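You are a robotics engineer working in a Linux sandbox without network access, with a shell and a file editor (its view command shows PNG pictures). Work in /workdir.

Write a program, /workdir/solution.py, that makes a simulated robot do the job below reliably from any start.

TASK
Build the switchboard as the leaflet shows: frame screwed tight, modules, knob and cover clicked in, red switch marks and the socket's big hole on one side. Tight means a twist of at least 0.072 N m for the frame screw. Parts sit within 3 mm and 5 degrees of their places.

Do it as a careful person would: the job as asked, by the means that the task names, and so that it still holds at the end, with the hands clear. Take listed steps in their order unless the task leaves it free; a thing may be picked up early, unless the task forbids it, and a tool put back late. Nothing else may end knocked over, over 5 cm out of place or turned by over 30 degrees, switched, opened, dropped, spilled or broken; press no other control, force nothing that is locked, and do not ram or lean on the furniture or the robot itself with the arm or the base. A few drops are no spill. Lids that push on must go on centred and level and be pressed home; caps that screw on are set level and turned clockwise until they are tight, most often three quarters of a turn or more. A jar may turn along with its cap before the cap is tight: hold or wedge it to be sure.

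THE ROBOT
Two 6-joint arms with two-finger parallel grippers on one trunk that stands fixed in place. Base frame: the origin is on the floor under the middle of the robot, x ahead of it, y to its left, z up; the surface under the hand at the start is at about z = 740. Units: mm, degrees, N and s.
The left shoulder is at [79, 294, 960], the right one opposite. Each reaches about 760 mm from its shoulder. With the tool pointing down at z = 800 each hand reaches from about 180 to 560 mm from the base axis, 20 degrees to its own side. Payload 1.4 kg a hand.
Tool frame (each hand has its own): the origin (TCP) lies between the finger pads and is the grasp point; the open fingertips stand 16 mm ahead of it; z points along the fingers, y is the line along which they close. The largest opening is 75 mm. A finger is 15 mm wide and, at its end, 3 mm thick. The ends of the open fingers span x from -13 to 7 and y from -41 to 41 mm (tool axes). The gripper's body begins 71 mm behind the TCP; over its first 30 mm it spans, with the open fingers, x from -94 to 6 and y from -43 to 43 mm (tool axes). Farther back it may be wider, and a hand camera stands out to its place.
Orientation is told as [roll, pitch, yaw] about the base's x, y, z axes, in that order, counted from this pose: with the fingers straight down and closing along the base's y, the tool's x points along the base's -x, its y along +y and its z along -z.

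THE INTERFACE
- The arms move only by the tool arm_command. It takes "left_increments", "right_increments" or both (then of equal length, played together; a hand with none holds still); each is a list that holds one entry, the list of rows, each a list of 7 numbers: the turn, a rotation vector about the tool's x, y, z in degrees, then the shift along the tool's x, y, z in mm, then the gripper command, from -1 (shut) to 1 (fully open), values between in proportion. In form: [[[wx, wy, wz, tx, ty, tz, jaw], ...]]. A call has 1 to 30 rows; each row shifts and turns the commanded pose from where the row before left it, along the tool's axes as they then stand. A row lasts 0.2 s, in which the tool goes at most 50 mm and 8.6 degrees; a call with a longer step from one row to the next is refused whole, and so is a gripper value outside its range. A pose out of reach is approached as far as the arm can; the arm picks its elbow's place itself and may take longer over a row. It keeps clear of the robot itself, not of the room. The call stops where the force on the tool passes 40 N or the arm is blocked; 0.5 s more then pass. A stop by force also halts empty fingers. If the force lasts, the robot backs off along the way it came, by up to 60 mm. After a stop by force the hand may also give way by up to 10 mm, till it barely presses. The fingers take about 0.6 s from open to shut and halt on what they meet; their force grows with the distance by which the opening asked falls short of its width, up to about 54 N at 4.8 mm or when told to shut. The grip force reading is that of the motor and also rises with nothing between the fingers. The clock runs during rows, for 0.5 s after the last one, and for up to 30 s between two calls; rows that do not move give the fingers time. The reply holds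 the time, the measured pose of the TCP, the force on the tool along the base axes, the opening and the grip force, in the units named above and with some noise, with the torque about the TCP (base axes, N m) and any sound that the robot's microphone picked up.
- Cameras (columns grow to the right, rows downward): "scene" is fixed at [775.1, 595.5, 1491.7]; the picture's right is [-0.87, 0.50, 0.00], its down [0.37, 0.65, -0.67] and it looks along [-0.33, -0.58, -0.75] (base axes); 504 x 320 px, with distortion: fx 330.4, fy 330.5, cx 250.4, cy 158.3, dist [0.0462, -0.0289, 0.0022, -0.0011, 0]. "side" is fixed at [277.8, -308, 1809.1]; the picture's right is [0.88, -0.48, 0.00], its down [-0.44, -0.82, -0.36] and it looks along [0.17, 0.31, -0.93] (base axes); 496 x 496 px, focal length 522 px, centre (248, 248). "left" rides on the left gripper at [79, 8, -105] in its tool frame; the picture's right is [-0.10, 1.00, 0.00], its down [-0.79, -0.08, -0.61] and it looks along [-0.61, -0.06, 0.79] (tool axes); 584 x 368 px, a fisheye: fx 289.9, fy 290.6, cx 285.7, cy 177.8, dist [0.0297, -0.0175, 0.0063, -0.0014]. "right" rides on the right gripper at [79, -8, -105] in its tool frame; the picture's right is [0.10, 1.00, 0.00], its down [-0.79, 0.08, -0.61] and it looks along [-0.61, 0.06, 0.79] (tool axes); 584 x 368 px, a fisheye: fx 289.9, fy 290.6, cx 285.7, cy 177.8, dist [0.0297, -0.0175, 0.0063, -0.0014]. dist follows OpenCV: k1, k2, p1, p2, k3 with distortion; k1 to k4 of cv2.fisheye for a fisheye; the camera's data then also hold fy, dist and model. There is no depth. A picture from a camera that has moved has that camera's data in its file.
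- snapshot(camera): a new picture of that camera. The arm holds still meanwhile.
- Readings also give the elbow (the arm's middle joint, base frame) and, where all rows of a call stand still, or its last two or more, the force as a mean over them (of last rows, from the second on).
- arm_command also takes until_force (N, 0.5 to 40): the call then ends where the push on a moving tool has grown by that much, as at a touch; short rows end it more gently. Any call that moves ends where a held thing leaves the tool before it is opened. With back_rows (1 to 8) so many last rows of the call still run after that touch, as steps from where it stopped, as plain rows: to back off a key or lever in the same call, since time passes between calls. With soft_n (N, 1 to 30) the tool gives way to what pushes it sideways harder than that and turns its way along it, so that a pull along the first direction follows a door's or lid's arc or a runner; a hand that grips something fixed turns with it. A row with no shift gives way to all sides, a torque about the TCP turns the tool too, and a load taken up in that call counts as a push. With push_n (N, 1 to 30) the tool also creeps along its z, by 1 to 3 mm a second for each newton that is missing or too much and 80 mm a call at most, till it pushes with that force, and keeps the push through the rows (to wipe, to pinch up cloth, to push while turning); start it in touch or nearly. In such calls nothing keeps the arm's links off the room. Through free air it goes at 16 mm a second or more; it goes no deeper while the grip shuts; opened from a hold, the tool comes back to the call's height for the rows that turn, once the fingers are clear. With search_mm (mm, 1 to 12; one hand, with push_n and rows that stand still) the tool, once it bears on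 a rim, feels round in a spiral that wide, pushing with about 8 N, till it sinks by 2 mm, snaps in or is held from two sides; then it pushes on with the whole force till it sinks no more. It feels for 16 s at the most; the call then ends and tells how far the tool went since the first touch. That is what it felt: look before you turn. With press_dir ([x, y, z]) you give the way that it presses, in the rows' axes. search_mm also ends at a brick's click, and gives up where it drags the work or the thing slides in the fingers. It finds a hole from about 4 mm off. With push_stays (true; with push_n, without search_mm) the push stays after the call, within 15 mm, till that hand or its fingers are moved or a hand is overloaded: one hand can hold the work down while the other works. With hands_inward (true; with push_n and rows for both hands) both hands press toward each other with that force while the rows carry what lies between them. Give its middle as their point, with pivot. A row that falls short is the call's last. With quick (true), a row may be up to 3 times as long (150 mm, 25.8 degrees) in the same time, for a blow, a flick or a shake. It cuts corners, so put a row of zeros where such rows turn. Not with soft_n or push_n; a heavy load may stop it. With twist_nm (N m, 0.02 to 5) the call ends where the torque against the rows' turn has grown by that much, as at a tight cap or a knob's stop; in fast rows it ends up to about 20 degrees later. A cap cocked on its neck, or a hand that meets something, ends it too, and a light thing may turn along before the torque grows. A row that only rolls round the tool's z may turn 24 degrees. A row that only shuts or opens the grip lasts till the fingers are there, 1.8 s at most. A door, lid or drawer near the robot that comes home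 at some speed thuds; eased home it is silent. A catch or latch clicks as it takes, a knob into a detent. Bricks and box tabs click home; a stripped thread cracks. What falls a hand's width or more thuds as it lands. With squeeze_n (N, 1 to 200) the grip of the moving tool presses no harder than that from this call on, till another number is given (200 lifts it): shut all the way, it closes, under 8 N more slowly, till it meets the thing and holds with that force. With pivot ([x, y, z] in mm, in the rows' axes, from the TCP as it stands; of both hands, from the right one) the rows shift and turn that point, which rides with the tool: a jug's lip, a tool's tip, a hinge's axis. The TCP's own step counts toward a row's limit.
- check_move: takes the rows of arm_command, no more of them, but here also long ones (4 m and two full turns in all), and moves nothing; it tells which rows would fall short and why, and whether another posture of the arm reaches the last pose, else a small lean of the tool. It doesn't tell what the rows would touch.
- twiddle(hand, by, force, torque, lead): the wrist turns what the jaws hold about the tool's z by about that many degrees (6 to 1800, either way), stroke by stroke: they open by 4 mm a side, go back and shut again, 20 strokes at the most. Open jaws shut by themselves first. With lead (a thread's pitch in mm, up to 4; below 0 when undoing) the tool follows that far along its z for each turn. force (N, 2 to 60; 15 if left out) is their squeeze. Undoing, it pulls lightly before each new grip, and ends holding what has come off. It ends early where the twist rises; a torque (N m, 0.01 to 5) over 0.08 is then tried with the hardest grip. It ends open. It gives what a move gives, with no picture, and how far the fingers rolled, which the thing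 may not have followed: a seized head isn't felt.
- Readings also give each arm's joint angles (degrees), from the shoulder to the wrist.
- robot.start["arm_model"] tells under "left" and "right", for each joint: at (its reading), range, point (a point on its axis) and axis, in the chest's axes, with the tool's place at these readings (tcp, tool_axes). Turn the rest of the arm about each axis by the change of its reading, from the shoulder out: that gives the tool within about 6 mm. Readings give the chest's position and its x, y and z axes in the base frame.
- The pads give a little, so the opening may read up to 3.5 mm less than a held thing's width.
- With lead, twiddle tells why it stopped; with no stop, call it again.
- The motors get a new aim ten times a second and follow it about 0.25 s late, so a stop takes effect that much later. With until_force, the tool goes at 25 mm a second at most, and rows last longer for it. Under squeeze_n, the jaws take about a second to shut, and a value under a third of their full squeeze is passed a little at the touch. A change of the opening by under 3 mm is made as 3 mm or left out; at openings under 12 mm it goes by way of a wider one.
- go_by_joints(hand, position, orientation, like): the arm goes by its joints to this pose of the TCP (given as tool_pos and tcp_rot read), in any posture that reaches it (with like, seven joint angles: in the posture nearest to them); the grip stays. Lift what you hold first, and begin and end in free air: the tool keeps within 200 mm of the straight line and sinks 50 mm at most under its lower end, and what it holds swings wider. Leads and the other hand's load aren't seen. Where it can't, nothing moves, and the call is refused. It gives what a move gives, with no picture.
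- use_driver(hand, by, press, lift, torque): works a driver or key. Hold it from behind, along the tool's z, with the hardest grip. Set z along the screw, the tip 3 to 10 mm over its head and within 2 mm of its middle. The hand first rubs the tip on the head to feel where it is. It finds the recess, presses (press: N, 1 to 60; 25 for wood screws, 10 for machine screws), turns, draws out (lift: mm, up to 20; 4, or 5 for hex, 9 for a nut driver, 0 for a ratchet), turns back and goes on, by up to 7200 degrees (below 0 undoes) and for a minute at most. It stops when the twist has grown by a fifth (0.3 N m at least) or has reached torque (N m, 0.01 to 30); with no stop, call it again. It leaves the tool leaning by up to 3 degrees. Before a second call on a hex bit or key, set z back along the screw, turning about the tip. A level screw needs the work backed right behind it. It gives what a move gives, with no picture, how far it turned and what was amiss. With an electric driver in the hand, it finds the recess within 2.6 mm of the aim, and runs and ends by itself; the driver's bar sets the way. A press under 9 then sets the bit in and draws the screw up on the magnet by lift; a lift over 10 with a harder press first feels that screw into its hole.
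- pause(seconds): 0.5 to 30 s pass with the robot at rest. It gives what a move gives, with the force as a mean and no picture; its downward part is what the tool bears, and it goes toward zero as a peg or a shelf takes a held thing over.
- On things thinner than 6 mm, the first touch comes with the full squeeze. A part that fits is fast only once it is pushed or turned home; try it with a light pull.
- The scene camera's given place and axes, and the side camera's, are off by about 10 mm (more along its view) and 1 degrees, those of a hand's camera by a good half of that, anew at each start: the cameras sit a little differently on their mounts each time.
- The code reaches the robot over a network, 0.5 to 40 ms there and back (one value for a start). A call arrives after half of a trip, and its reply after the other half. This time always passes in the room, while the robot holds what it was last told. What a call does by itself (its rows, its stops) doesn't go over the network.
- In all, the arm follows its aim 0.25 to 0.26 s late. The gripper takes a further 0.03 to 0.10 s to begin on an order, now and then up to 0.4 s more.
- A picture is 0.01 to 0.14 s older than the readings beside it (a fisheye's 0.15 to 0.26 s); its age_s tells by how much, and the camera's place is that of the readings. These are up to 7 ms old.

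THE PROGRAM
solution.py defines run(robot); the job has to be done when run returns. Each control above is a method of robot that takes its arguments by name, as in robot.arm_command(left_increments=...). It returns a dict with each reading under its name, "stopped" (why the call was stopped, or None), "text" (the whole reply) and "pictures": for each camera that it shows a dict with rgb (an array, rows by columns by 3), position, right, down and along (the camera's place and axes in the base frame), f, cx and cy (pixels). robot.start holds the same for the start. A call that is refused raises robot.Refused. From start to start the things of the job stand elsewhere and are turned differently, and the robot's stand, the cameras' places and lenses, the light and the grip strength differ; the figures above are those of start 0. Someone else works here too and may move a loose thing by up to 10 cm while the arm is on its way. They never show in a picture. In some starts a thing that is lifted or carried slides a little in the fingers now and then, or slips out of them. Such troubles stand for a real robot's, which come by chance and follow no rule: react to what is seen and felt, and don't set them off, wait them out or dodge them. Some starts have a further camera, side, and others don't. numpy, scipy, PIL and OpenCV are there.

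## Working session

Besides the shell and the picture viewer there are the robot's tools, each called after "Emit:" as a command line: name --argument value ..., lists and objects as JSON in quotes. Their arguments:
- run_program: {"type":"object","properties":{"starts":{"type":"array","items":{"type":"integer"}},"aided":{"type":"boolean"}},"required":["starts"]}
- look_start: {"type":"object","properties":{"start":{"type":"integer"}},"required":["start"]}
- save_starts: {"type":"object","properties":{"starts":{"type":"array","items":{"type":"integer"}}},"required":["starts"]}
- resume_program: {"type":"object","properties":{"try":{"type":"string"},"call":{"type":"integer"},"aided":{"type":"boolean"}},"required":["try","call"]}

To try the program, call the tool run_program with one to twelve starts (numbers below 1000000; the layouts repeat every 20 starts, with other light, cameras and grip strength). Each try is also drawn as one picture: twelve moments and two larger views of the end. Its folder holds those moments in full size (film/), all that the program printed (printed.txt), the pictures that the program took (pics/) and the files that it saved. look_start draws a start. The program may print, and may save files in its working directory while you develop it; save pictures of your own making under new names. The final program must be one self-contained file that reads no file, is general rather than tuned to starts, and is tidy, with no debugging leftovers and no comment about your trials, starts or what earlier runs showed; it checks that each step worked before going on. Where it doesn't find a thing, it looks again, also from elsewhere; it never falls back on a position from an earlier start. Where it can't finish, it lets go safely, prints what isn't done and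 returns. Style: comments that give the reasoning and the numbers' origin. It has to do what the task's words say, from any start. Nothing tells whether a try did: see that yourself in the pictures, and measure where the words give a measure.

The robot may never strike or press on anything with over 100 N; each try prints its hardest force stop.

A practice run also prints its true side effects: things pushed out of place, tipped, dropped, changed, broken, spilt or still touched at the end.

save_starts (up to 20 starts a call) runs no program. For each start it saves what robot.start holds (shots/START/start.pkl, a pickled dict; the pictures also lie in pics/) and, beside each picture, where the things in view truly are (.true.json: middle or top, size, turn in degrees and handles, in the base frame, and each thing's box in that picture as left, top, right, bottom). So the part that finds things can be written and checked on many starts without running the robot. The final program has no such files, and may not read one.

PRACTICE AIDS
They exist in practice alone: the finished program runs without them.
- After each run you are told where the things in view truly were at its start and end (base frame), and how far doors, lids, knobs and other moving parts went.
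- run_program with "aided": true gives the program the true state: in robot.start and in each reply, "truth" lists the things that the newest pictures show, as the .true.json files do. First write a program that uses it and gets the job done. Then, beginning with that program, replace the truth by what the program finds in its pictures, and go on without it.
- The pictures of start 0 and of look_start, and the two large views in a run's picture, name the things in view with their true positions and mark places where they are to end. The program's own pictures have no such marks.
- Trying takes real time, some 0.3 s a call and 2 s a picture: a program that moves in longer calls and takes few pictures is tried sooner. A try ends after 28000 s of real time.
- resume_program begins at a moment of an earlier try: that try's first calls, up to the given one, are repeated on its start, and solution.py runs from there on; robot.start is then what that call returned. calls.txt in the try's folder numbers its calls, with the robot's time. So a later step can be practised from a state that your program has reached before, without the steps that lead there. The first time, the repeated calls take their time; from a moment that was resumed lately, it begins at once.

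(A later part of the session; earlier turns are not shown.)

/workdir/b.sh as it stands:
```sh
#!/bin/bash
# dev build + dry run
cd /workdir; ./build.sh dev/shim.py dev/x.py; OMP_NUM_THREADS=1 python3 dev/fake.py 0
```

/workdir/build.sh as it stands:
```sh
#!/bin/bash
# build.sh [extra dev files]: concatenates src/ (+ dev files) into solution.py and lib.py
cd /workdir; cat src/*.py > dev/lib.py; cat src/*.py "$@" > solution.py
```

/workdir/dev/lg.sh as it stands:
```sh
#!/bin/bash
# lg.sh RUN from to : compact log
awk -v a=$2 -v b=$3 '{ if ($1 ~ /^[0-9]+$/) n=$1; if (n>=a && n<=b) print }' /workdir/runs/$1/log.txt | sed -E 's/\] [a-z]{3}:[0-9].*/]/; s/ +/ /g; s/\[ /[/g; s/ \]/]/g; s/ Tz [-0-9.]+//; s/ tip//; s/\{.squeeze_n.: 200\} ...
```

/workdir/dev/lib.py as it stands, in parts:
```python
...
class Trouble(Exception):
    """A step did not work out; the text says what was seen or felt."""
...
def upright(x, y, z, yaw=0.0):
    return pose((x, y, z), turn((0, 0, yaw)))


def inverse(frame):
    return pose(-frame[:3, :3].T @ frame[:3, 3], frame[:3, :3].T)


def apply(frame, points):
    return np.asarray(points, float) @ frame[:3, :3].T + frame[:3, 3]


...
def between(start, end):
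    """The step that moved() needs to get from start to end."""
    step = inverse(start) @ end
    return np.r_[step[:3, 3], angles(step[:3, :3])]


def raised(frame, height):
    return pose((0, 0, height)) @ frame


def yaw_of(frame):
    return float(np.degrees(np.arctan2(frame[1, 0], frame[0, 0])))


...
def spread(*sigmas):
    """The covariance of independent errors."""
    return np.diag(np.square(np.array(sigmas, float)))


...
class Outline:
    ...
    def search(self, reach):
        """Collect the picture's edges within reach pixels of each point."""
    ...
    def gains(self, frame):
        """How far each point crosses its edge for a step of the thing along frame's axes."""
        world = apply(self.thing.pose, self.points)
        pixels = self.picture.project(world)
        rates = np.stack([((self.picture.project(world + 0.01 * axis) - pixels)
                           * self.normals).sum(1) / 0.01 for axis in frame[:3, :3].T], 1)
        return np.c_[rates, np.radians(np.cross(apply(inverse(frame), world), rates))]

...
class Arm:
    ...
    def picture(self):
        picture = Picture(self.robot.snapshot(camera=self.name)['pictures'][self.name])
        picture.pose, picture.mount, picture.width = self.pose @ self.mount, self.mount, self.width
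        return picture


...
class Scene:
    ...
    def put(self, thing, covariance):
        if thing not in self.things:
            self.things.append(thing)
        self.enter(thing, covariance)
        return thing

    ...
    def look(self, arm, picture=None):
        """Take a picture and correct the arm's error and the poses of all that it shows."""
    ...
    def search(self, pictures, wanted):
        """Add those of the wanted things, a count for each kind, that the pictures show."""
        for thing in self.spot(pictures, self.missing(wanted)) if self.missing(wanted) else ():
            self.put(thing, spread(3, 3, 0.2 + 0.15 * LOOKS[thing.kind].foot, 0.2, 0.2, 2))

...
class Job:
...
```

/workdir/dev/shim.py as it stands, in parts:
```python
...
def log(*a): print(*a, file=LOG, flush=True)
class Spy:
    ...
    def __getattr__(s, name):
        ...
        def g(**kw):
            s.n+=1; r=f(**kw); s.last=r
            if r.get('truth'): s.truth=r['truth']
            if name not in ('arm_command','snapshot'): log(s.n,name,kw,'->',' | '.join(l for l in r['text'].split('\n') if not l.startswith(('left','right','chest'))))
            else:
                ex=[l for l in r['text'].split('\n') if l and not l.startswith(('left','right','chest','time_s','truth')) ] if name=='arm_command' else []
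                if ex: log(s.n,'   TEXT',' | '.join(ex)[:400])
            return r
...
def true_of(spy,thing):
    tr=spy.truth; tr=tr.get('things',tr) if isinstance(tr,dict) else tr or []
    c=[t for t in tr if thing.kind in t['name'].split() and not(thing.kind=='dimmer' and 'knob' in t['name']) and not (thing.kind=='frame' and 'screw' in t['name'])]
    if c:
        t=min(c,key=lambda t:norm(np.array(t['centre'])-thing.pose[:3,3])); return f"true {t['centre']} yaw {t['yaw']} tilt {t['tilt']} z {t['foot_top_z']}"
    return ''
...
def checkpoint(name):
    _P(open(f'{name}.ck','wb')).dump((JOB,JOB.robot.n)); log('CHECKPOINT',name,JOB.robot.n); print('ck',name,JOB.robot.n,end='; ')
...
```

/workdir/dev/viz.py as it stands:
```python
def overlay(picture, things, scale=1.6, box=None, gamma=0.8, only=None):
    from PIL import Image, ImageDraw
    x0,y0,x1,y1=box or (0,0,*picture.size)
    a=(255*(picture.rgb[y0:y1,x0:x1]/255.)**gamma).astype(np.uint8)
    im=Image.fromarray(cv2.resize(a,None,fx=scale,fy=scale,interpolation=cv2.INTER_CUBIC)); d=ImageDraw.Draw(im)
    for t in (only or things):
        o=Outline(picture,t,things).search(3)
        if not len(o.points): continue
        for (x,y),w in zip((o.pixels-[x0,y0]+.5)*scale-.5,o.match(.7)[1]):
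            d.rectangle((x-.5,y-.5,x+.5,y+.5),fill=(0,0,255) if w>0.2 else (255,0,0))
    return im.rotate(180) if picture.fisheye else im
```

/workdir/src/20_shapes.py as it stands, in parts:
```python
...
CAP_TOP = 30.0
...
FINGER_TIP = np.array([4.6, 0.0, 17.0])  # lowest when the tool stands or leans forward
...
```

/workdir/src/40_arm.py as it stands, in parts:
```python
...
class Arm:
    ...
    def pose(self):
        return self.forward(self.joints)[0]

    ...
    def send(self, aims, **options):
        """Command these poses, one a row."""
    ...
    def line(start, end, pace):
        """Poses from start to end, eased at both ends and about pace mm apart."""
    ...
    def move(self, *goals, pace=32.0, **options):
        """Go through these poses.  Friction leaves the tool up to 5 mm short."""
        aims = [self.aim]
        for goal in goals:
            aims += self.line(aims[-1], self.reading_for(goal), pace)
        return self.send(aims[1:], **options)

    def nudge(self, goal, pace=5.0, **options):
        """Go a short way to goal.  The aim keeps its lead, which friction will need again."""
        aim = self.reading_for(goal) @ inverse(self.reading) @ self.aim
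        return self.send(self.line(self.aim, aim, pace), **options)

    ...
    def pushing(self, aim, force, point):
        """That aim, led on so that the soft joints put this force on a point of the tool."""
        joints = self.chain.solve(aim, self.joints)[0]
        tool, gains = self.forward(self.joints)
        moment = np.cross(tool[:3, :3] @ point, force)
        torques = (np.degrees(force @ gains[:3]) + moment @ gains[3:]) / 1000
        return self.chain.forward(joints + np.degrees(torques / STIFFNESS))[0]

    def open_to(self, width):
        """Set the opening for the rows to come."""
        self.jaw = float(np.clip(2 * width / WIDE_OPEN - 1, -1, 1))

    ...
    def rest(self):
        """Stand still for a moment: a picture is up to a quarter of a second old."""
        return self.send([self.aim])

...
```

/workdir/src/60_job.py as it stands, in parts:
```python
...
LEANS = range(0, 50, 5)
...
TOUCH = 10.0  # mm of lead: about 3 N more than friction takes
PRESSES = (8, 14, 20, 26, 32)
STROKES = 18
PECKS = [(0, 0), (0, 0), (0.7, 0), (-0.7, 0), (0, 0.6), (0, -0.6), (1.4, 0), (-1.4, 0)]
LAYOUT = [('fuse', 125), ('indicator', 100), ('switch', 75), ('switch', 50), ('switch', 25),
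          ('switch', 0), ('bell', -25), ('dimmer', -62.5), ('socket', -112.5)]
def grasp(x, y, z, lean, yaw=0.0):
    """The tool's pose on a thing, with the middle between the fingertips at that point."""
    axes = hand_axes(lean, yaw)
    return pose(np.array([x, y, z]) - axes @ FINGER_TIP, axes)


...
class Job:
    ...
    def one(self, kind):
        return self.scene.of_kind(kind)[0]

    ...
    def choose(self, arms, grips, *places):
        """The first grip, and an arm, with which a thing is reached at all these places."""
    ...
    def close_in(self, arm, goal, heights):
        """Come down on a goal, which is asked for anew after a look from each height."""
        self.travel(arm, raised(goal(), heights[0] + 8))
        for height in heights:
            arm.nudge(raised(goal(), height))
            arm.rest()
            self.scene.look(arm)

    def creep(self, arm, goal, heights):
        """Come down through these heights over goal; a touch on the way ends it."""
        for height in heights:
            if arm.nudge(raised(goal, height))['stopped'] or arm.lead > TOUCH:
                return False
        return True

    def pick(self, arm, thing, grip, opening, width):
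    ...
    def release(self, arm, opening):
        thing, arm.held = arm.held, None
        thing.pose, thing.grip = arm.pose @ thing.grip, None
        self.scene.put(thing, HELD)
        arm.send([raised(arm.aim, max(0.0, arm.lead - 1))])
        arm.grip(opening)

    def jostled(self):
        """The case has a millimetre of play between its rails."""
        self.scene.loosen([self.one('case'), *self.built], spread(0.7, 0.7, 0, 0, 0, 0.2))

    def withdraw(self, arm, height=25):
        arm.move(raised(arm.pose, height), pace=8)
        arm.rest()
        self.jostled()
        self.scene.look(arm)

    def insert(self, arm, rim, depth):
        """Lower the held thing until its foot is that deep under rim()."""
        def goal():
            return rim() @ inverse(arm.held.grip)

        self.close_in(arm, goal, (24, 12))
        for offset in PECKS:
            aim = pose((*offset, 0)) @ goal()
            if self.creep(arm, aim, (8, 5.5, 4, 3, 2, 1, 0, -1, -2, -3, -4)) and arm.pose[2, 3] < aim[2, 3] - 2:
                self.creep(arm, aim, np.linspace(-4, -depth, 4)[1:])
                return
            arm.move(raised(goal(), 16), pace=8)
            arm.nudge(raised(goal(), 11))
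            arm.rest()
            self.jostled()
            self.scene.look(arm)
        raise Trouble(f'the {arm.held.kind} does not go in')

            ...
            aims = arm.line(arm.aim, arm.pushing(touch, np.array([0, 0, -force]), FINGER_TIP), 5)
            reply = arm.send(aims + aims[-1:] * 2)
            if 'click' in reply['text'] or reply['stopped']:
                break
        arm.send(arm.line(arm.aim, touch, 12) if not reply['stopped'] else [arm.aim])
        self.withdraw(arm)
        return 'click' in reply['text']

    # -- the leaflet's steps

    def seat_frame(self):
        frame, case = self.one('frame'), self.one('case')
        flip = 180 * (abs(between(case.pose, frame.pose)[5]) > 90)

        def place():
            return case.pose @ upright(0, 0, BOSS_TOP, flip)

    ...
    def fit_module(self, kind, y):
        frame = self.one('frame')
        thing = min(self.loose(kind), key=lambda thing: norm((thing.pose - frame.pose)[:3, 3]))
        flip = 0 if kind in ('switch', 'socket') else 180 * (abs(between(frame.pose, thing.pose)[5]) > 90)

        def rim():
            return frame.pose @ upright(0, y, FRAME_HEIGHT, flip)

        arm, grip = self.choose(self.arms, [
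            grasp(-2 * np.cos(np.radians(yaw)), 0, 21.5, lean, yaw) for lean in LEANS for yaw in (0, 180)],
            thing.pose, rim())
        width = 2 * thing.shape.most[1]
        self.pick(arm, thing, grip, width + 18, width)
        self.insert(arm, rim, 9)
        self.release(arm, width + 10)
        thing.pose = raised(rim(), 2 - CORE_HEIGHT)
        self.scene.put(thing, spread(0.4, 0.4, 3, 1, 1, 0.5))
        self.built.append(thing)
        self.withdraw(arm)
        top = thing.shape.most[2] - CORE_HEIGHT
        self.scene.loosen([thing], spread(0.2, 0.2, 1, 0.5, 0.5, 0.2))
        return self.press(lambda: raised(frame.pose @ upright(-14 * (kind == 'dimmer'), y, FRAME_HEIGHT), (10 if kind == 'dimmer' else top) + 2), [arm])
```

View /workdir/m.png

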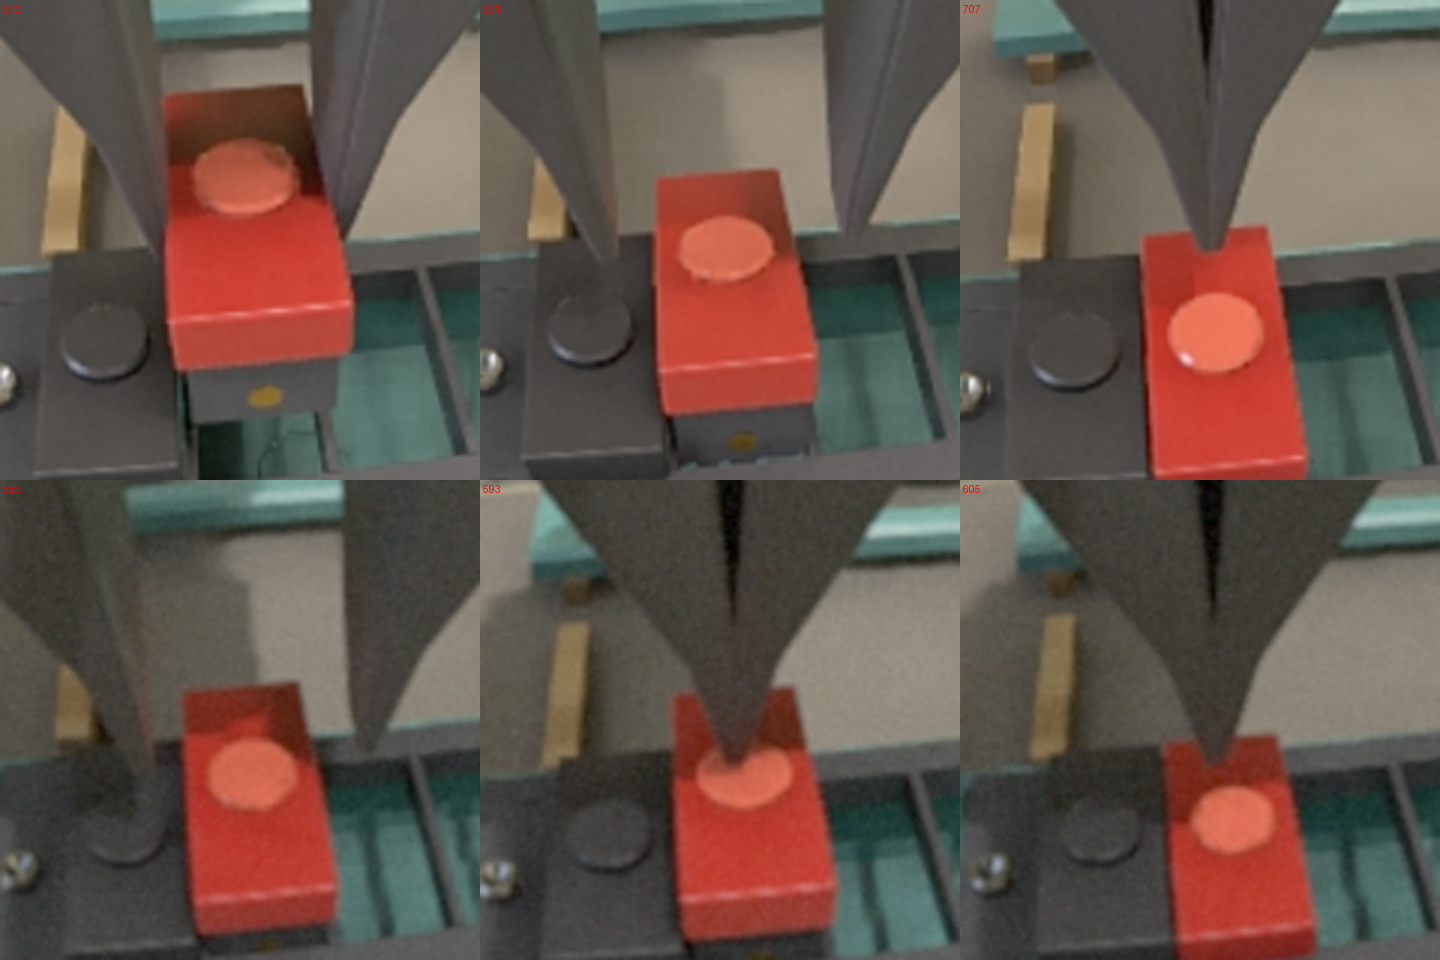

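```bash
cd /workdir
python3 - <<'EOF'
p='/workdir/src/60_job.py'; s=open(p).read()
i=s.index("    def insert(self"); j=s.index("    # -- the leaflet's steps")
s=s[:i]+'''    def feel_around(self, arm, point):
        """Slide the held thing over a rim under a light push, in a spiral out and back.
        The tool trails its aim by some millimetres, so it circles less widely than that."""
        middle = arm.pushing(raised(arm.aim, arm.lead - 3), (0, 0, -1.5), point)
        t = np.linspace(0, 1, 60)
        radius, phase = 4.5 * np.sin(np.pi * t) ** 0.7, 2 * np.pi * 7.5 * t
        arm.send([pose((x, y, 0)) @ middle
                  for x, y in zip(radius * np.cos(phase), radius * np.sin(phase))])

    def insert(self, arm, rim, depth):
        """Lower the held thing until its foot is about that deep under rim()."""
        thing = arm.held

        def goal():
            return rim() @ inverse(thing.grip)

        def height():
            return between(rim(), arm.pose @ thing.grip)[2]

        self.close_in(arm, goal, (24, 12))
        for _ in range(TRIES):
            self.creep(arm, goal(), (7, 4.5, 3, 1.5, 0, -1.5, -3, -4.5))
            if height() > -3:
                arm.send([raised(arm.aim, max(0.0, arm.lead - 3))])
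                arm.nudge(pose((0, 0, height())) @ goal())
                self.feel_around(arm, thing.grip[:3, 3])
                self.creep(arm, goal(), (-4.5, -4.5))
            if height() < -3:
                self.creep(arm, goal(), np.arange(-depth, -5, 2.0)[::-1])
                return
            arm.move(raised(goal(), 16), pace=8)
            arm.nudge(raised(goal(), 11))
            arm.rest()
            self.jostled()
            self.scene.look(arm)
        raise Trouble(f'the {thing.kind} does not go in')

    def bear_down(self, arm, point, forces):
        """Push straight down at that point of the tool, harder and harder until something
        snaps, and ease off again.  Returns whether it snapped."""
        start, snapped = raised(arm.aim, max(0.0, arm.lead - 3)), False
        for force in forces:
            aims = arm.line(arm.aim, arm.pushing(start, (0, 0, -force), point), 8)
            reply = arm.send(aims + aims[-1:] * 2)
            snapped = 'snap' in reply['text']
            if reply['stopped']:
                return snapped
            if snapped:
                break
        sunk = min(0.0, arm.reading[2, 3] + 0.3 * force - start[2, 3])
        arm.send(arm.line(arm.aim, raised(start, sunk), 16))
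        return snapped

    def press(self, where, arms):
        """Press there with shut fingers."""
        arm, tip = self.choose(arms, [grasp(0, 0, 0, lean) for lean in LEANS], where())
        arm.open_to(0)
        self.close_in(arm, lambda: where() @ tip, (12,))
        self.creep(arm, where() @ tip, (6, 3, 1, -1))
        snapped = self.bear_down(arm, FINGER_TIP, PRESSES)
        self.withdraw(arm)
        return snapped

'''+s[j:]
i=s.index("        arm, grip = self.choose(self.arms, [\n            grasp(-2 * np.cos")
s=s[:i]+'''        arm, grip = self.choose(self.arms, [
            grasp(-2 * np.cos(np.radians(yaw)), 0, 22.5, lean, yaw) for lean in LEANS for yaw in (0, 180)],
            thing.pose, rim())
        width = 2 * thing.shape.most[1]
        self.pick(arm, thing, grip, width + 18, width)
        self.insert(arm, rim, 6)
        self.bear_down(arm, thing.grip[:3, 3], (12,))
        self.release(arm, width + 10)
        thing.pose = raised(rim(), -12)
        self.scene.put(thing, spread(0.4, 0.4, 2, 1, 3, 0.5))
        self.built.append(thing)
        self.withdraw(arm)
        spot = (-7, 0, CAP_TOP) if kind == 'dimmer' else (0, 0, thing.shape.most[2])
        where = upright(*apply(thing.pose, spot))
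        thing.pose = raised(thing.pose, -4)
        self.scene.put(thing, spread(0.4, 0.4, 4, 1, 3, 0.5))
        return self.press(lambda: where, [arm])

    def fit_knob(self):
        knob, dimmer = self.one('knob'), self.one('dimmer')
        yaw = yaw_of(knob.pose)

        def rim():
            return upright(*apply(dimmer.pose, (0, 0, 40.5)), yaw)

        arm, grip = self.choose(self.arms[::-1], [grasp(-2, 0, 3.5, lean, -yaw) for lean in LEANS],
                                knob.pose, rim())
        self.pick(arm, knob, grip, 46, 28)
        self.insert(arm, rim, 6)
        snapped = self.bear_down(arm, knob.grip[:3, 3], PRESSES)
        self.release(arm, 40)
        self.built.append(knob)
        self.withdraw(arm)
        return snapped
'''
s=s.replace("PRESSES = (8, 14, 20, 26, 32)","PRESSES = (16, 27, 33, 38)\nTRIES = 5")
i=s.index("PECKS ="); j=s.index("LAYOUT =")
s=s[:i]+s[j:]
open(p,'w').write(s)
p='/workdir/src/40_arm.py'; s=open(p).read()
s=s.replace("np.degrees(force @ gains[:3])","np.degrees(np.dot(force, gains[:3]))")
open(p,'w').write(s)
EOF
cat > dev/x.py <<'EOF'
RESUME='022_start2/m1.ck'
def steps(job):
    for k,(kind,y) in enumerate(LAYOUT):
        if k<2: continue
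        log('RESULT',kind,job.fit_module(kind,y)); checkpoint(f'm{k}')
    log('RESULT knob',job.fit_knob()); checkpoint('knob')
EOF
./b.sh
```

```text
ck m2 662; ck m3 720; ck m4 778; ck m5 836; ck m6 894; ck m7 953; ck m8 1011; ck knob 1056; real 6 s
fake ok
```

Emit:
resume_program --try "022_start2" --call 605 --aided true

```text
start 2: the program ran to its end; ended at 1275 s after 267 calls; force stops 1, the hardest at 40 N; side effects: switch switch4 is still touched; picture: runs/023_start2/film.png
truly, at the start (base frame, mm): module frame middle [575.0, -75.0, 763.0], turned -90.0 degrees; fuse module middle [460.0, 145.0, 765.0], turned -90.0 degrees; indicator module middle [460.0, 265.0, 765.0], turned -90.0 degrees; switch module middle [550.0, 145.0, 765.0], turned -90.0 degrees; switch module middle [550.0, 205.0, 765.0], turned -90.0 degrees; switch module middle [550.0, 265.0, 765.0], turned -90.0 degrees; switch module middle [640.0, 205.0, 765.0], turned -90.0 degrees; bell module middle [460.0, 205.0, 765.0], turned -90.0 degrees; dimmer module middle [460.0, -310.0, 768.0], turned -90.0 degrees; socket module middle [460.0, -395.0, 763.0], turned -90.0 degrees; dimmer knob middle [545.0, -310.0, 756.0], turned -90.0 degrees; cover plate middle [680.0, -75.0, 763.0], turned -90.0 degrees; yellow t-shirt middle [549.0, 492.0, 772.0], its own corners (two of the hem, then the upper outer ends) [[545.0, 571.0, 741.0], [553.0, 499.0, 741.0], [451.0, 443.0, 741.0], [626.0, 547.0, 741.0]], the middle of its top edge [526.0, 408.0, 745.0], 20% lying open
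truly, at the end (base frame, mm): module frame middle [473.0, -80.0, 787.0], turned -90.0 degrees; frame screw middle [472.0, -227.0, 785.0], turned -96.0 degrees; frame screw middle [472.0, 69.0, 785.0], turned -81.0 degrees; fuse module middle [473.0, 45.0, 789.0], turned -90.0 degrees; indicator module middle [473.0, 20.0, 789.0], turned -91.0 degrees; switch module middle [473.0, -5.0, 789.0], turned -90.0 degrees; switch module middle [473.0, -30.0, 792.0], turned -90.0 degrees; switch module middle [462.0, -36.0, 828.0], turned -88.0 degrees; switch module middle [471.0, -56.0, 801.0], turned -90.0 degrees; bell module middle [461.0, 202.0, 765.0], turned -90.0 degrees; dimmer module middle [461.0, -313.0, 768.0], turned -90.0 degrees; socket module middle [462.0, -398.0, 763.0], turned -90.0 degrees; dimmer knob middle [546.0, -313.0, 756.0], turned -90.0 degrees; cover plate middle [681.0, -78.0, 763.0], turned -90.0 degrees; switchboard case middle [472.0, -79.0, 768.0], turned -90.0 degrees; switchboard board middle [571.0, -78.0, 749.0], turned -90.0 degrees
ck m2 659; ck m3 719; ck m4 791; ecent call last):
  File "solution.py", line 1547, in run
    try: steps(JOB)
         ~~~~~^^^^^
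  File "solution.py", line 1554, in steps
    log('RESULT',kind,job.fit_module(kind,y)); checkpoint(f'm{k}')
                      ~~~~~~~~~~~~~~^^^^^^^^
  File "solution.py", line 1451, in fit_module
    self.insert(arm, rim, 6)
    ~~~~~~~~~~~^^^^^^^^^^^^^
  File "solution.py", line 1325, in insert
    raise Trouble(f'the {thing.kind} does not go in')
<run_path>.Trouble: the switch does not go in

real 1070 s
```

```bash
cd /workdir; grep -E "RESULT|TEXT|Trouble" runs/023_start2/log.txt | cut -c1-150
```

```text
655    TEXT heard: snap
RESULT switch True
716    TEXT stops so far: 1 | stopped in row 6 (left hand): the arm was blocked (hand on something outside); the commanded pose is now the measured on
717    TEXT stops so far: 1
718    TEXT stops so far: 1
RESULT switch False
720    TEXT stops so far: 1
721    TEXT stops so far: 1
722    TEXT stops so far: 1
724    TEXT stops so far: 1
725    TEXT stops so far: 1
727    TEXT stops so far: 1
728    TEXT stops so far: 1
729    TEXT stops so far: 1
730    TEXT stops so far: 1
731    TEXT stops so far: 1
732    TEXT stops so far: 1
733    TEXT stops so far: 1
734    TEXT stops so far: 1
736    TEXT stops so far: 1
737    TEXT stops so far: 1
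738    TEXT stops so far: 1
739    TEXT stops so far: 1
741    TEXT stops so far: 1
742    TEXT stops so far: 1
744    TEXT stops so far: 1
745    TEXT stops so far: 1
746    TEXT stops so far: 1
747    TEXT stops so far: 1
748    TEXT stops so far: 1
749    TEXT stops so far: 1
750    TEXT stops so far: 1
751    TEXT stops so far: 1
752    TEXT stops so far: 1
753    TEXT stops so far: 1
754    TEXT stops so far: 1
755    TEXT stops so far: 1
756    TEXT stops so far: 1
757    TEXT stops so far: 1
758    TEXT stops so far: 1
759    TEXT stops so far: 1
761    TEXT stops so far: 1
762    TEXT stops so far: 1
763    TEXT stops so far: 1
764    TEXT stops so far: 1
765    TEXT stops so far: 1
766    TEXT stops so far: 1
767    TEXT stops so far: 1
768    TEXT stops so far: 1
769    TEXT stops so far: 1
770    TEXT stops so far: 1
771    TEXT stops so far: 1
772    TEXT stops so far: 1
773    TEXT stops so far: 1
774    TEXT stops so far: 1
775    TEXT stops so far: 1
777    TEXT stops so far: 1
778    TEXT stops so far: 1
779    TEXT stops so far: 1
780    TEXT stops so far: 1
782    TEXT stops so far: 1
783    TEXT stops so far: 1
784    TEXT stops so far: 1
785    TEXT stops so far: 1
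786    TEXT stops so far: 1
787    TEXT stops so far: 1
788    TEXT stops so far: 2 | stopped in row 6 (left hand): the arm was blocked (hand on something outside); the commanded pose is now the measured on
789    TEXT stops so far: 2
790    TEXT stops so far: 2
RESULT switch False
792    TEXT stops so far: 2
793    TEXT stops so far: 2
794    TEXT stops so far: 2
795    TEXT stops so far: 2
797    TEXT stops so far: 2
798    TEXT stops so far: 2
800    TEXT stops so far: 2
801    TEXT stops so far: 2
802    TEXT stops so far: 2
803    TEXT stops so far: 2
804    TEXT stops so far: 2
805    TEXT stops so far: 2
806    TEXT stops so far: 2
807    TEXT stops so far: 2
809    TEXT stops so far: 2
810    TEXT stops so far: 2
811    TEXT stops so far: 2
812    TEXT stops so far: 2
814    TEXT stops so far: 2
815    TEXT stops so far: 2
817    TEXT stops so far: 2
818    TEXT stops so far: 3 | stopped in row 6 (left hand): the arm was blocked; the commanded pose is now the measured one
819    TEXT stops so far: 3
820    TEXT stops so far: 3
821    TEXT stops so far: 3
822    TEXT stops so far: 3
823    TEXT stops so far: 3
824    TEXT stops so far: 3
825    TEXT stops so far: 3
826    TEXT stops so far: 3
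828    TEXT stops so far: 3
829    TEXT stops so far: 4 | stopped in row 7 (left hand): the arm was blocked; the commanded pose is now the measured one
830    TEXT stops so far: 4
831    TEXT stops so far: 4
832    TEXT stops so far: 4
833    TEXT stops so far: 4
834    TEXT stops so far: 4
835    TEXT stops so far: 4
836    TEXT stops so far: 4
837    TEXT stops so far: 4
839    TEXT stops so far: 4
840    TEXT stops so far: 4
841    TEXT stops so far: 5 | stopped in row 1 (left hand): the arm was blocked; the commanded pose is now the measured one
842    TEXT stops so far: 5
843    TEXT stops so far: 5
844    TEXT stops so far: 5
845    TEXT stops so far: 5
846    TEXT stops so far: 5
847    TEXT stops so far: 5
848    TEXT stops so far: 5
849    TEXT stops so far: 5
851    TEXT stops so far: 5
852    TEXT stops so far: 6, the hardest at 40 N | stopped in row 8 (left hand): the force on the tool passed its limit at 40 N (the readings are from
853    TEXT stops so far: 6, the hardest at 40 N
854    TEXT stops so far: 6, the hardest at 40 N
855    TEXT stops so far: 6, the hardest at 40 N
856    TEXT stops so far: 6, the hardest at 40 N
857    TEXT stops so far: 6, the hardest at 40 N
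858    TEXT stops so far: 6, the hardest at 40 N
859    TEXT stops so far: 6, the hardest at 40 N
860    TEXT stops so far: 6, the hardest at 40 N
862    TEXT stops so far: 6, the hardest at 40 N
863    TEXT stops so far: 7, the hardest at 40 N | stopped in row 8 (left hand): the arm was blocked; the commanded pose is now the measured one
864    TEXT stops so far: 7, the hardest at 40 N
865    TEXT stops so far: 7, the hardest at 40 N
866    TEXT stops so far: 7, the hardest at 40 N
867    TEXT stops so far: 7, the hardest at 40 N
868    TEXT stops so far: 7, the hardest at 40 N
869    TEXT stops so far: 7, the hardest at 40 N
870    TEXT stops so far: 7, the hardest at 40 N
871    TEXT stops so far: 7, the hardest at 40 N
    log('RESULT',kind,job.fit_module(kind,y)); checkpoint(f'm{k}')
    raise Trouble(f'the {thing.kind} does not go in')
<run_path>.Trouble: the switch does not go in
```

```bash
cd /workdir; sed -i "s/not l.startswith(('left','right','chest','time_s','truth')) \]/not l.startswith(('left','right','chest','time_s','truth','stops so far')) ]/" dev/shim.py
cat > dev/lg.sh <<'EOF'
#!/bin/bash
# lg.sh RUN from to [cols]: compact log
awk -v a=$2 -v b=$3 '{ if ($1 ~ /^[0-9]+$/) n=$1; if (n>=a && n<=b) print }' /workdir/runs/$1/log.txt | grep -vE "TEXT stops so far: [0-9]+(, the hardest at [0-9]+ N)?$" | sed -E 's/\] [a-z]{3}:[0-9].*/]/; s/ +/ /g; s/\[ /[/g; s/ \]/]/g; s/ Tz [-0-9.]+//; s/ tip//; s/\{.squeeze_n.: 200\}//; s/ g [0-9.]+//; s/(miss \[[^]]*\]).*/\1/' | cut -c1-${4:-170}
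EOF
dev/lg.sh 023_start2 640 659 150; echo; dev/lg.sh 023_start2 684 719 150
```

```text
640 l 3 [469.4 -0.6 802.] lag [-3.3 -0.4 2.] F [-6. 5.8 -0.4] w 22.9 
641 l 1 [469.9 0.1 802.3] lag [-3.8 -1.2 1.7] F [0.7 0.5 -0.9] w 22.9 
642 l 3 [470.4 -2.3 803.8] lag [-4.2 1. 0.2] F [4.4 -2.4 0.2] w 33.9 
643 l 4 [470.1 -0.7 824.7] lag [0.1 -1.6 4.1] F [-2.9 1.6 -1.3] w 33.9 
644 l 1 [470.1 -0.8 824.8] lag [0. -1.5 4.] F [0.2 1.3 -1.8] w 33.9 
645 LOOK left [0.5 -0.6 -0. 0. -0. 0.]
 moved switch [-0.5 0.2 -0.5 0. 0.4 -0.1] [469.9 -0.1 779.2][0.1 0.5 -0.] true [470.0, 0.0, 796.0] yaw -90.0 tilt 0 z [778.0, 813.0]
646 l 1 [472. 3.1 829.2] lag [-2. -3.2 3.7] F [1.8 -0.3 0.3] w 0.0 
647 l 2 [470.2 -0.7 826.9] lag [-1.9 -2.6 1.5] F [3.4 -2.5 0.2] w 0.0 miss [-0. -0.6 2.1]
648 l 1 [470. -0.5 826.7] lag [-1.7 -2.8 1.9] F [2.6 -1.4 0.5] w 0.0 
649 LOOK left [-0.4 0.5 -0. 0. 0.1 -0.]
 moved switch [-0.1 -0.1 4.1 0.1 -0.2 0.3] [469.8 -0.2 779.4][0.2 0.4 0.3] true [470.0, 0.0, 796.0] yaw -90.0 tilt 0 z [778.0, 813.0]
650 l 2 [471.4 -1.1 822.6] lag [-2.8 -1.9 -1.9] F [-0.9 1.6 0.2] w 0.0 miss [1.1 -0.9 3.8]
651 l 2 [470.3 -0.6 816.3] lag [-2.9 -1.6 -2.4] F [1.2 0.1 0.9] w 0.0 miss [0.1 -0.4 0.4]
652 l 1 [470.2 -0.3 814.2] lag [-2.9 -1.5 -2.7] F [-0.5 1.1 0.5] w 0.0 miss [-0. -0.1 0.3]
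653 l 1 [469.9 0.3 812.6] lag [-2.7 -1.8 -3.4] F [8.2 -6.6 1.6] w 0.0 miss [-0.2 0.4 0.7]
654 l 12 [466.8 1.4 805.1] lag [-36.7 22.5 -54.8] F [-0.4 0.5 14.7] w 0.0 
655 TEXT heard: snap
655 l 8 [464.7 3. 798.8] lag [-60.5 38.8 -83.] F [-1. 0.7 24.5] w 0.0 
656 l 8 [469.4 0.5 807.] lag [-2.2 -1.9 -0.2] F [8.1 -6.8 -0.2] w 0.0 
657 l 4 [468.4 3.4 826.] lag [0.8 -2.7 6.1] F [-7.1 7.2 -1.2] w 0.0 
658 l 1 [469.3 2.5 827.4] lag [0. -1.8 4.7] F [1.5 -1.6 0.] w 0.0 
659 LOOK left [0.3 -0.3 -0.2 0. -0. 0.]
RESULT switch True
CHECKPOINT m2 659

684 l 1 [467.7 -25.4 821.] lag [-1.3 -1.9 1.8] F [9.3 -7.3 0.] w 23.2 miss [0. -0.3 0.5]
685 l 1 [468.7 -24.9 819.2] lag [-2.2 -2.2 0.5] F [2.4 -2.9 1.7] w 23.2 miss [0.9 0.2 1.2]
686 l 1 [466.9 -24.9 816.] lag [-1.4 -2.4 1.] F [-7.1 6.2 -0.5] w 23.2 miss [-0.8 0.2 -0.5]
687 l 1 [468.3 -24.6 815.8] lag [-2. -2.9 0.2] F [-10.9 9.2 -2.2] w 23.2 miss [0.6 0.5 0.8]
688 l 1 [467.8 -26.3 815.1] lag [-2.1 -1.7 -1.4] F [2.4 -1.2 0.] w 23.2 miss [0. -1.2 1.6]
689 l 1 [469.1 -24.8 809.4] lag [-3.4 -2. 1.2] F [-2.3 1.9 0.3] w 23.2 miss [1.2 0.3 -2.6]
690 l 1 [468.2 -25.4 811.2] lag [-3.8 -1.7 0.5] F [-3. 3.7 -0.4] w 23.2 miss [0.4 -0.3 0.7]
691 l 1 [468.3 -25.8 811.2] lag [-4.4 -1. -1.8] F [-3.4 3.3 -0.3] w 23.2 miss [0.6 -0.7 2.2]
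692 l 1 [468.3 -25.8 811.3] lag [-4.4 -1. -1.9] F [-3.4 2.3 -0.5] w 23.2 
693 l 1 [468.6 -25.5 811.4] lag [-5.3 -0.6 -2.] F [2.3 -1.9 0.3] w 23.2 miss [0.9 -0.4 0.1]
695 l 60 [468.4 -25. 806.4] lag [-8.2 1.2 -4.3] F [2.2 -1.1 1.] w 23.2 
696 l 1 [468.2 -25.1 806.5] lag [-8.8 1.1 -1.8] F [-2.2 3. -0.8] w 23.2 miss [0.5 0. -2.5]
697 l 1 [468.9 -24.8 807.4] lag [-10.1 0.8 -0.2] F [6.4 -5.1 -0.7] w 23.2 miss [1.2 0.3 -1.6]
698 l 1 [467.6 -25.4 806.8] lag [-9.9 1.1 0.5] F [-2.9 3.3 -1.7] w 23.2 miss [-0.1 -0.2 -0.7]
699 l 10 [465.7 -24.2 800.2] lag [-35. 19.9 -39.6] F [-0.3 1.5 8.4] w 23.2 
700 l 4 [467.9 -24.6 802.1] lag [-10.2 0.4 1.7] F [-7.9 7.8 -1.8] w 23.2 
701 l 1 [467.7 -25.2 802.6] lag [-10. 1. 1.2] F [-0.8 2.8 -1.4] w 23.2 
702 l 3 [465.6 -29. 803.9] lag [-8. 4.6 -0.1] F [-0.2 -0.2 -0.7] w 34.2 
703 l 4 [465.3 -28.4 824.9] lag [0.2 -0.6 3.9] F [-1.9 1.9 -0.6] w 34.2 
704 l 1 [465.3 -28.4 825.] lag [0.2 -0.6 3.8] F [-1. 1.1 -0.1] w 34.2 
705 LOOK left [0.5 -0.2 -0. 0. -0. 0.1]
 moved switch [-0.5 0.3 2. -0.1 0.2 0.2] [470.2 -25.2 781.7][-0.1 0.4 0.2] true [470.0, -25.0, 799.0] yaw -90.0 tilt 0 z [781.0, 816.0]
706 l 2 [472.8 -22.1 831.8] lag [-2.5 -2.9 3.6] F [9.5 -8.3 0.2] w 0.0 
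707 l 2 [469.6 -26. 827.7] lag [-1.6 -2.1 3.3] F [8.4 -7.9 -0.2] w 0.0 miss [-0.9 -0.8 0.3]
708 l 1 [469.4 -26. 827.1] lag [-1.5 -2.1 3.9] F [3.4 -1.8 0.8] w 0.0 
709 LOOK left [-0.2 0.5 0.2 -0. -0. -0.]
 moved switch [-0.1 -0.1 4. -0.1 -0.1 0.2] [470.1 -25.3 781.7][-0.1 0.3 0.4] true [470.0, -25.0, 799.0] yaw -90.0 tilt 0 z [781.0, 816.0]
710 l 2 [470.9 -26.1 823.6] lag [-1.9 -1.2 1.6] F [-0.2 -0.2 0.7] w 0.0 miss [0.4 -0.9 2.3]
711 l 2 [470.7 -25.2 820.6] lag [-2.1 -1.2 -0.7] F [-1.2 0.8 0.3] w 0.0 miss [0.2 -0. 2.3]
712 l 1 [470.9 -25.8 817.8] lag [-2.5 -0.7 -2.1] F [0.6 -0.8 1.] w 0.0 miss [0.4 -0.6 1.4]
713 l 1 [471.3 -24. 815.] lag [-3.3 -1.8 -2.7] F [-4.1 2.5 -0.4] w 0.0 miss [0.9 1.1 0.6]
714 l 13 [467.1 -23.5 807.9] lag [-42.4 27.9 -60.2] F [-0.3 -0.3 15.2] w 0.0 
715 l 9 [463.6 -21.3 803.] lag [-69.7 48.1 -91.1] F [-0.7 0.1 24.8] w 0.0 
716 TEXT stops so far: 1 | stopped in row 6 (left hand): the arm was blocked (hand on something outside); the commanded pose is now the measured one
716 l 6 [469.1 -24.3 808.4] lag [-89. 61. -113.8] F [1.9 -2.7 4.8] w 0.0 
717 l 4 [463.1 -18.9 818.3] lag [5.4 -4.9 15.3] F [-1.1 1.2 -0.8] w 0.0 
718 l 1 [463.1 -18.9 818.2] lag [5.5 -4.8 15.4] F [-1.3 0.7 -0.4] w 0.0 
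719 LOOK left [0.5 -0.4 -0.3 -0. -0. 0.]
RESULT switch False
CHECKPOINT m3 719
```

```bash
cd /workdir
cat > dev/x.py <<'EOF'
RESUME='023_start2/m2.ck'
def bear_down(self, arm, point, forces):
    start, snapped = raised(arm.aim, max(0.0, arm.lead - 3)), False
    first, last = apply(arm.pose, point), 0
    if len(forces)>1: forces=(6,10,14,17,20,23,26,28,30)
    else: forces=(6,10,13)
    for force in forces:
        gone = apply(arm.pose, point) - first
        start = pose(-0.7 * gone * [1, 1, 0]) @ start
        base = raised(start, gone[2] - 0.3 * (force - last)); last=force
        aims = arm.line(arm.aim, arm.pushing(base, (0, 0, -force), point), 8)
        reply = arm.send(aims + aims[-1:] * 2)
        snapped = 'snap' in reply['text']
        arm.picture(); log('     F',force,true_of(arm.robot,arm.held or self.built[-1]))
        if reply['stopped']: return snapped
        if snapped: break
    arm.send(arm.line(arm.aim, raised(base, 0.3*force), 16))
    return snapped
Job.bear_down=bear_down
def steps(job):
    for k,(kind,y) in enumerate(LAYOUT):
        if k not in (3,4): continue
        log('RESULT',kind,job.fit_module(kind,y)); checkpoint(f'm{k}')
EOF
./b.sh
```

```text
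SHORT left [417.7  12.7 431.2] 1.65652629963291
SHORT left [415.2  14.7 424.8] 14.93211342538484
SHORT left [414.2  15.6 422.5] 18.29148131437679
SHORT left [414.2  15.6 422.5] 18.29148131437811
SHORT left [414.2  15.6 422.5] 18.291481314378917
SHORT left [411.6  17.7 417.6] 18.66914372920025
SHORT left [406.7  21.6 408.6] 20.590520254682687
SHORT left [404.2  23.8 403.8] 24.248924619411
SHORT left [404.2  23.8 403.8] 24.248924619410086
SHORT left [404.2  23.8 403.8] 24.248924619410893
SHORT left [406.   22.1 405.2] 24.32514896436518
SHORT left [410.8  17.8 408.7] 21.473273915386752
SHORT left [417.4  12.1 413.6] 19.341950230368607
SHORT left [424.5   5.7 418.9] 19.5067860353617
SHORT left [431.1  -0.  423.7] 19.484633500514445
SHORT left [435.9  -4.2 427.2] 21.44309364713824
SHORT left [437.8  -5.9 428.5] 24.96063981232236
SHORT left [437.8  -5.9 428.5] 24.96063981231598
SHORT left [437.8  -5.9 428.5] 24.960639812313268
SHORT left [440.2  -7.9 428.5] 50.83647434533531
SHORT left [447.  -13.3 428.4] 136.2552321562848
SHORT left [457.5 -21.8 428.4] 42.53327878271492
SHORT left [470.9 -32.6 428.3] 89.49654029621442
SHORT left [486.4 -45.1 428.1] 101.998677523692
SHORT left [503.4 -58.8 428. ] 106.95843293208122
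SHORT left [521.2 -73.2 427.8] 111.47950738340575
SHORT left [539.  -87.5 427.7] 117.58390786677471
SHORT left [ 556.1 -101.1  427.6] 125.31827729447878
SHORT left [ 571.6 -113.7  427.5] 134.1543529782719
SHORT left [ 585.  -124.5  427.4] 142.94938038426287
SHORT left [ 595.4 -132.9  427.3] 150.46756305289898
SHORT left [ 602.2 -138.4  427.2] 155.55492950593424
SHORT left [ 604.6 -140.3  427.2] 157.48039351750526
SHORT left [ 604.2 -139.9  428. ] 156.41889701750924
SHORT left [ 602.9 -138.8  430.4] 153.41567326559374
SHORT left [ 601.  -137.1  434.3] 148.60548616674023
SHORT left [ 598.3 -134.6  439.4] 142.1747685540532
SHORT left [ 595.1 -131.8  445.6] 134.4985548080582
SHORT left [ 591.5 -128.5  452.7] 125.54141515603116
SHORT left [ 587.3 -124.8  460.7] 115.70210123844235
SHORT left [ 582.9 -120.8  469.2] 104.97995344058855
SHORT left [ 578.2 -116.6  478.3] 93.90773351482594
SHORT left [ 573.4 -112.3  487.6] 82.33583810289787
SHORT left [ 568.5 -107.9  497.1] 70.83489028352828
SHORT left [ 563.5 -103.4  506.7] 59.45223438627042
SHORT left [558.7 -99.1 516.1] 48.40509991434732
SHORT left [554.1 -94.9 525.1] 38.2343575106117
SHORT left [549.6 -90.9 533.7] 28.86254484574022
SHORT left [545.5 -87.2 541.6] 19.849554285185768
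SHORT left [541.7 -83.8 548.7] 11.669555073558598
SHORT left [538.6 -81.  554.9] 5.036942651094307
SHORT left [534.  -76.9 563.9] 52.06279999086984
SHORT left [532.7 -75.7 566.2] 94.17252276553684
SHORT left [532.3 -75.4 567.1] 124.38250238685504
SHORT left [532.3 -75.4 567.1] 125.5419914451383
ck m3 735; SHORT left [529.8 -73.2 576.3] 237.82127487582994
SHORT left [523.2 -67.2 600.9] 292.66351833886205
SHORT left [513.6 -58.6 636.4] 290.3869321246831
SHORT left [502.2 -48.4 678.6] 285.6102956985538
SHORT left [490.2 -37.7 722.9] 288.2930189745967
SHORT left [478.8 -27.5 765.1] 298.4799635069744
SHORT left [469.2 -18.9 800.7] 312.03898241681503
SHORT left [462.6 -13.  825.2] 323.8888823221386
SHORT left [460.1 -10.8 834.4] 328.7931494700661
SHORT left [466.1  -3.4 834.5] 329.54917692616857
SHORT left [482.   16.6 834.8] 332.22858328545874
SHORT left [505.2  45.4 835.3] 337.4222452090028
SHORT left [532.7  79.7 835.8] 345.54986878221285
SHORT left [561.6 115.8 836.3] 356.71954349835556
SHORT left [589.  150.  836.9] 369.36605097069156
SHORT left [612.2 178.9 837.3] 381.53906813337244
SHORT left [628.2 198.9 837.6] 390.8678188972443
SHORT left [634.2 206.3 837.7] 394.4460933936212
SHORT left [634.4 204.4 833.9] 392.80888181853123
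SHORT left [634.4 204.4 833.9] 392.80675725263757
SHORT left [634.4 204.4 832.1] 391.61311361877125
SHORT left [634.4 204.4 827.5] 388.6155438123216
SHORT left [634.5 204.4 821.5] 384.7557537281606
SHORT left [634.5 204.4 815.4] 380.8658266039098
SHORT left [634.6 204.4 810.7] 377.9641864923498
SHORT left [634.6 204.4 808.9] 376.84430821573625
SHORT left [634.6 204.4 808.9] 376.8443300836386
SHORT left [634.7 204.3 804.9] 374.46407385704885
SHORT left [634.8 204.3 800.9] 372.0254458788014
SHORT left [634.8 204.2 797.9] 370.22170985991846
SHORT left [634.8 204.2 794.9] 368.43363297537087
SHORT left [634.9 204.1 791.9] 366.66143324063603
SHORT left [635.  204.2 789.9] 365.5754368783067
SHORT left [635.  204.2 788.9] 364.9830619679586
SHORT left [635.  204.2 788.9] 364.98305011765945
SHORT left [635.  204.2 788.9] 364.98305012220345
SHORT left [635.  204.2 788.9] 364.98305012209073
SHORT left [634.5 204.3 788.5] 364.30594839204554
SHORT left [633.2 204.6 787.4] 362.3084485625526
SHORT left [631.  205.  785.7] 358.9278962621034
SHORT left [628.1 205.5 783.3] 354.5773242620461
SHORT left [624.4 206.4 780.2] 349.03980292846404
SHORT left [620.  207.2 776.6] 342.4883867111123
SHORT left [615.  208.2 772.5] 334.8828581756487
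SHORT left [609.4 209.3 767.8] 326.4607082721552
SHORT left [603.2 210.6 762.8] 317.23366470173613
SHORT left [596.5 211.9 757.4] 307.21904158827857
SHORT left [589.3 213.4 751.5] 296.4088134163933
SHORT left [581.9 214.9 745.4] 285.2045073663684
SHORT left [574.  216.5 738.9] 273.38183462632793
SHORT left [565.8 218.1 732.1] 261.0461181704542
SHORT left [557.3 219.8 725.3] 248.4610386461765
SHORT left [548.6 221.5 718.2] 235.4176390934111
SHORT left [539.8 223.3 710.8] 222.1176386051259
SHORT left [530.9 225.1 703.6] 208.84942201270798
SHORT left [521.9 226.9 696.2] 195.29662633082194
SHORT left [512.8 228.8 688.7] 181.6900449725679
SHORT left [503.7 230.6 681.4] 168.20799048512728
SHORT left [494.9 232.4 674. ] 154.84609247724472
SHORT left [486.  234.2 666.7] 141.6613210028412
SHORT left [477.3 235.9 659.6] 128.74796908920823
SHORT left [468.9 237.6 652.7] 116.17950824902762
SHORT left [460.7 239.2 646. ] 104.04612064485191
SHORT left [452.8 240.8 639.5] 92.4445760295605
SHORT left [445.2 242.3 633.3] 81.32050815145095
SHORT left [438.2 243.8 627.5] 71.1314132062295
SHORT left [431.5 245.2 622. ] 61.47189066762879
SHORT left [425.3 246.4 617. ] 52.71994365838486
SHORT left [419.7 247.5 612.3] 44.945412522932735
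SHORT left [414.7 248.5 608.3] 38.36524582460917
SHORT left [410.4 249.4 604.7] 32.83451961569133
SHORT left [406.6 250.1 601.6] 28.495276814700155
SHORT left [403.7 250.7 599.2] 25.43432946148776
SHORT left [401.5 251.1 597.4] 23.470969861638025
SHORT left [400.1 251.5 596.3] 22.408629295093867
SHORT left [399.7 251.5 595.9] 22.083317404272748
SHORT left [399.7 251.5 595.9] 22.08331740427263
r/solution.py", line 1185, in travel
    while way and not arm.move(way[0])['stopped']:
                      ~~~~~~~~^^^^^^^^
  File "/workdir/solution.py", line 743, in move
    aims += self.line(aims[-1], self.reading_for(goal), pace)
                                ~~~~~~~~~~~~~~~~^^^^^^
  File "/workdir/solution.py", line 710, in reading_for
    raise Trouble(f'the {self.name} arm does not reach {goal[:3, 3].round().tolist()}')
sol.Trouble: the left arm does not reach [418.0, 251.0, 833.0]

real 4 s
fake ok
```

Emit:
resume_program --try "023_start2" --call 659 --aided true

```text
start 2: the program ran to its end; ended at 1115 s after 153 calls; force stops 0; side effects: none; picture: runs/024_start2/film.png
truly, at the start (base frame, mm): module frame middle [575.0, -75.0, 763.0], turned -90.0 degrees; fuse module middle [460.0, 145.0, 765.0], turned -90.0 degrees; indicator module middle [460.0, 265.0, 765.0], turned -90.0 degrees; switch module middle [550.0, 145.0, 765.0], turned -90.0 degrees; switch module middle [550.0, 205.0, 765.0], turned -90.0 degrees; switch module middle [550.0, 265.0, 765.0], turned -90.0 degrees; switch module middle [640.0, 205.0, 765.0], turned -90.0 degrees; bell module middle [460.0, 205.0, 765.0], turned -90.0 degrees; dimmer module middle [460.0, -310.0, 768.0], turned -90.0 degrees; socket module middle [460.0, -395.0, 763.0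], turned -90.0 degrees; dimmer knob middle [545.0, -310.0, 756.0], turned -90.0 degrees; cover plate middle [680.0, -75.0, 763.0], turned -90.0 degrees; yellow t-shirt middle [549.0, 492.0, 772.0], its own corners (two of the hem, then the upper outer ends) [[545.0, 571.0, 741.0], [553.0, 499.0, 741.0], [451.0, 443.0, 741.0], [626.0, 547.0, 741.0]], the middle of its top edge [526.0, 408.0, 745.0], 20% lying open
truly, at the end (base frame, mm): module frame middle [470.0, -75.0, 787.0], turned -90.0 degrees; frame screw middle [470.0, -222.0, 785.0], turned -96.0 degrees; frame screw middle [470.0, 74.0, 785.0], turned -81.0 degrees; fuse module middle [470.0, 50.0, 789.0], turned -90.0 degrees; indicator module middle [470.0, 25.0, 789.0], turned -90.0 degrees; switch module middle [470.0, 0.0, 789.0], turned -90.0 degrees; switch module middle [470.0, -25.0, 789.0], turned -90.0 degrees; switch module middle [550.0, 265.0, 765.0], turned -90.0 degrees; switch module middle [471.0, -50.0, 789.0], turned -90.0 degrees; bell module middle [460.0, 205.0, 765.0], turned -90.0 degrees; dimmer module middle [460.0, -310.0, 768.0], turned -90.0 degrees; socket module middle [460.0, -395.0, 763.0], turned -90.0 degrees; dimmer knob middle [545.0, -310.0, 756.0], turned -90.0 degrees; cover plate middle [680.0, -75.0, 763.0], turned -90.0 degrees; switchboard case middle [470.0, -74.0, 768.0], turned -90.0 degrees; switchboard board middle [570.0, -75.0, 749.0], turned -90.0 degrees
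ck m3 736; ck m4 812; real 344 s
```

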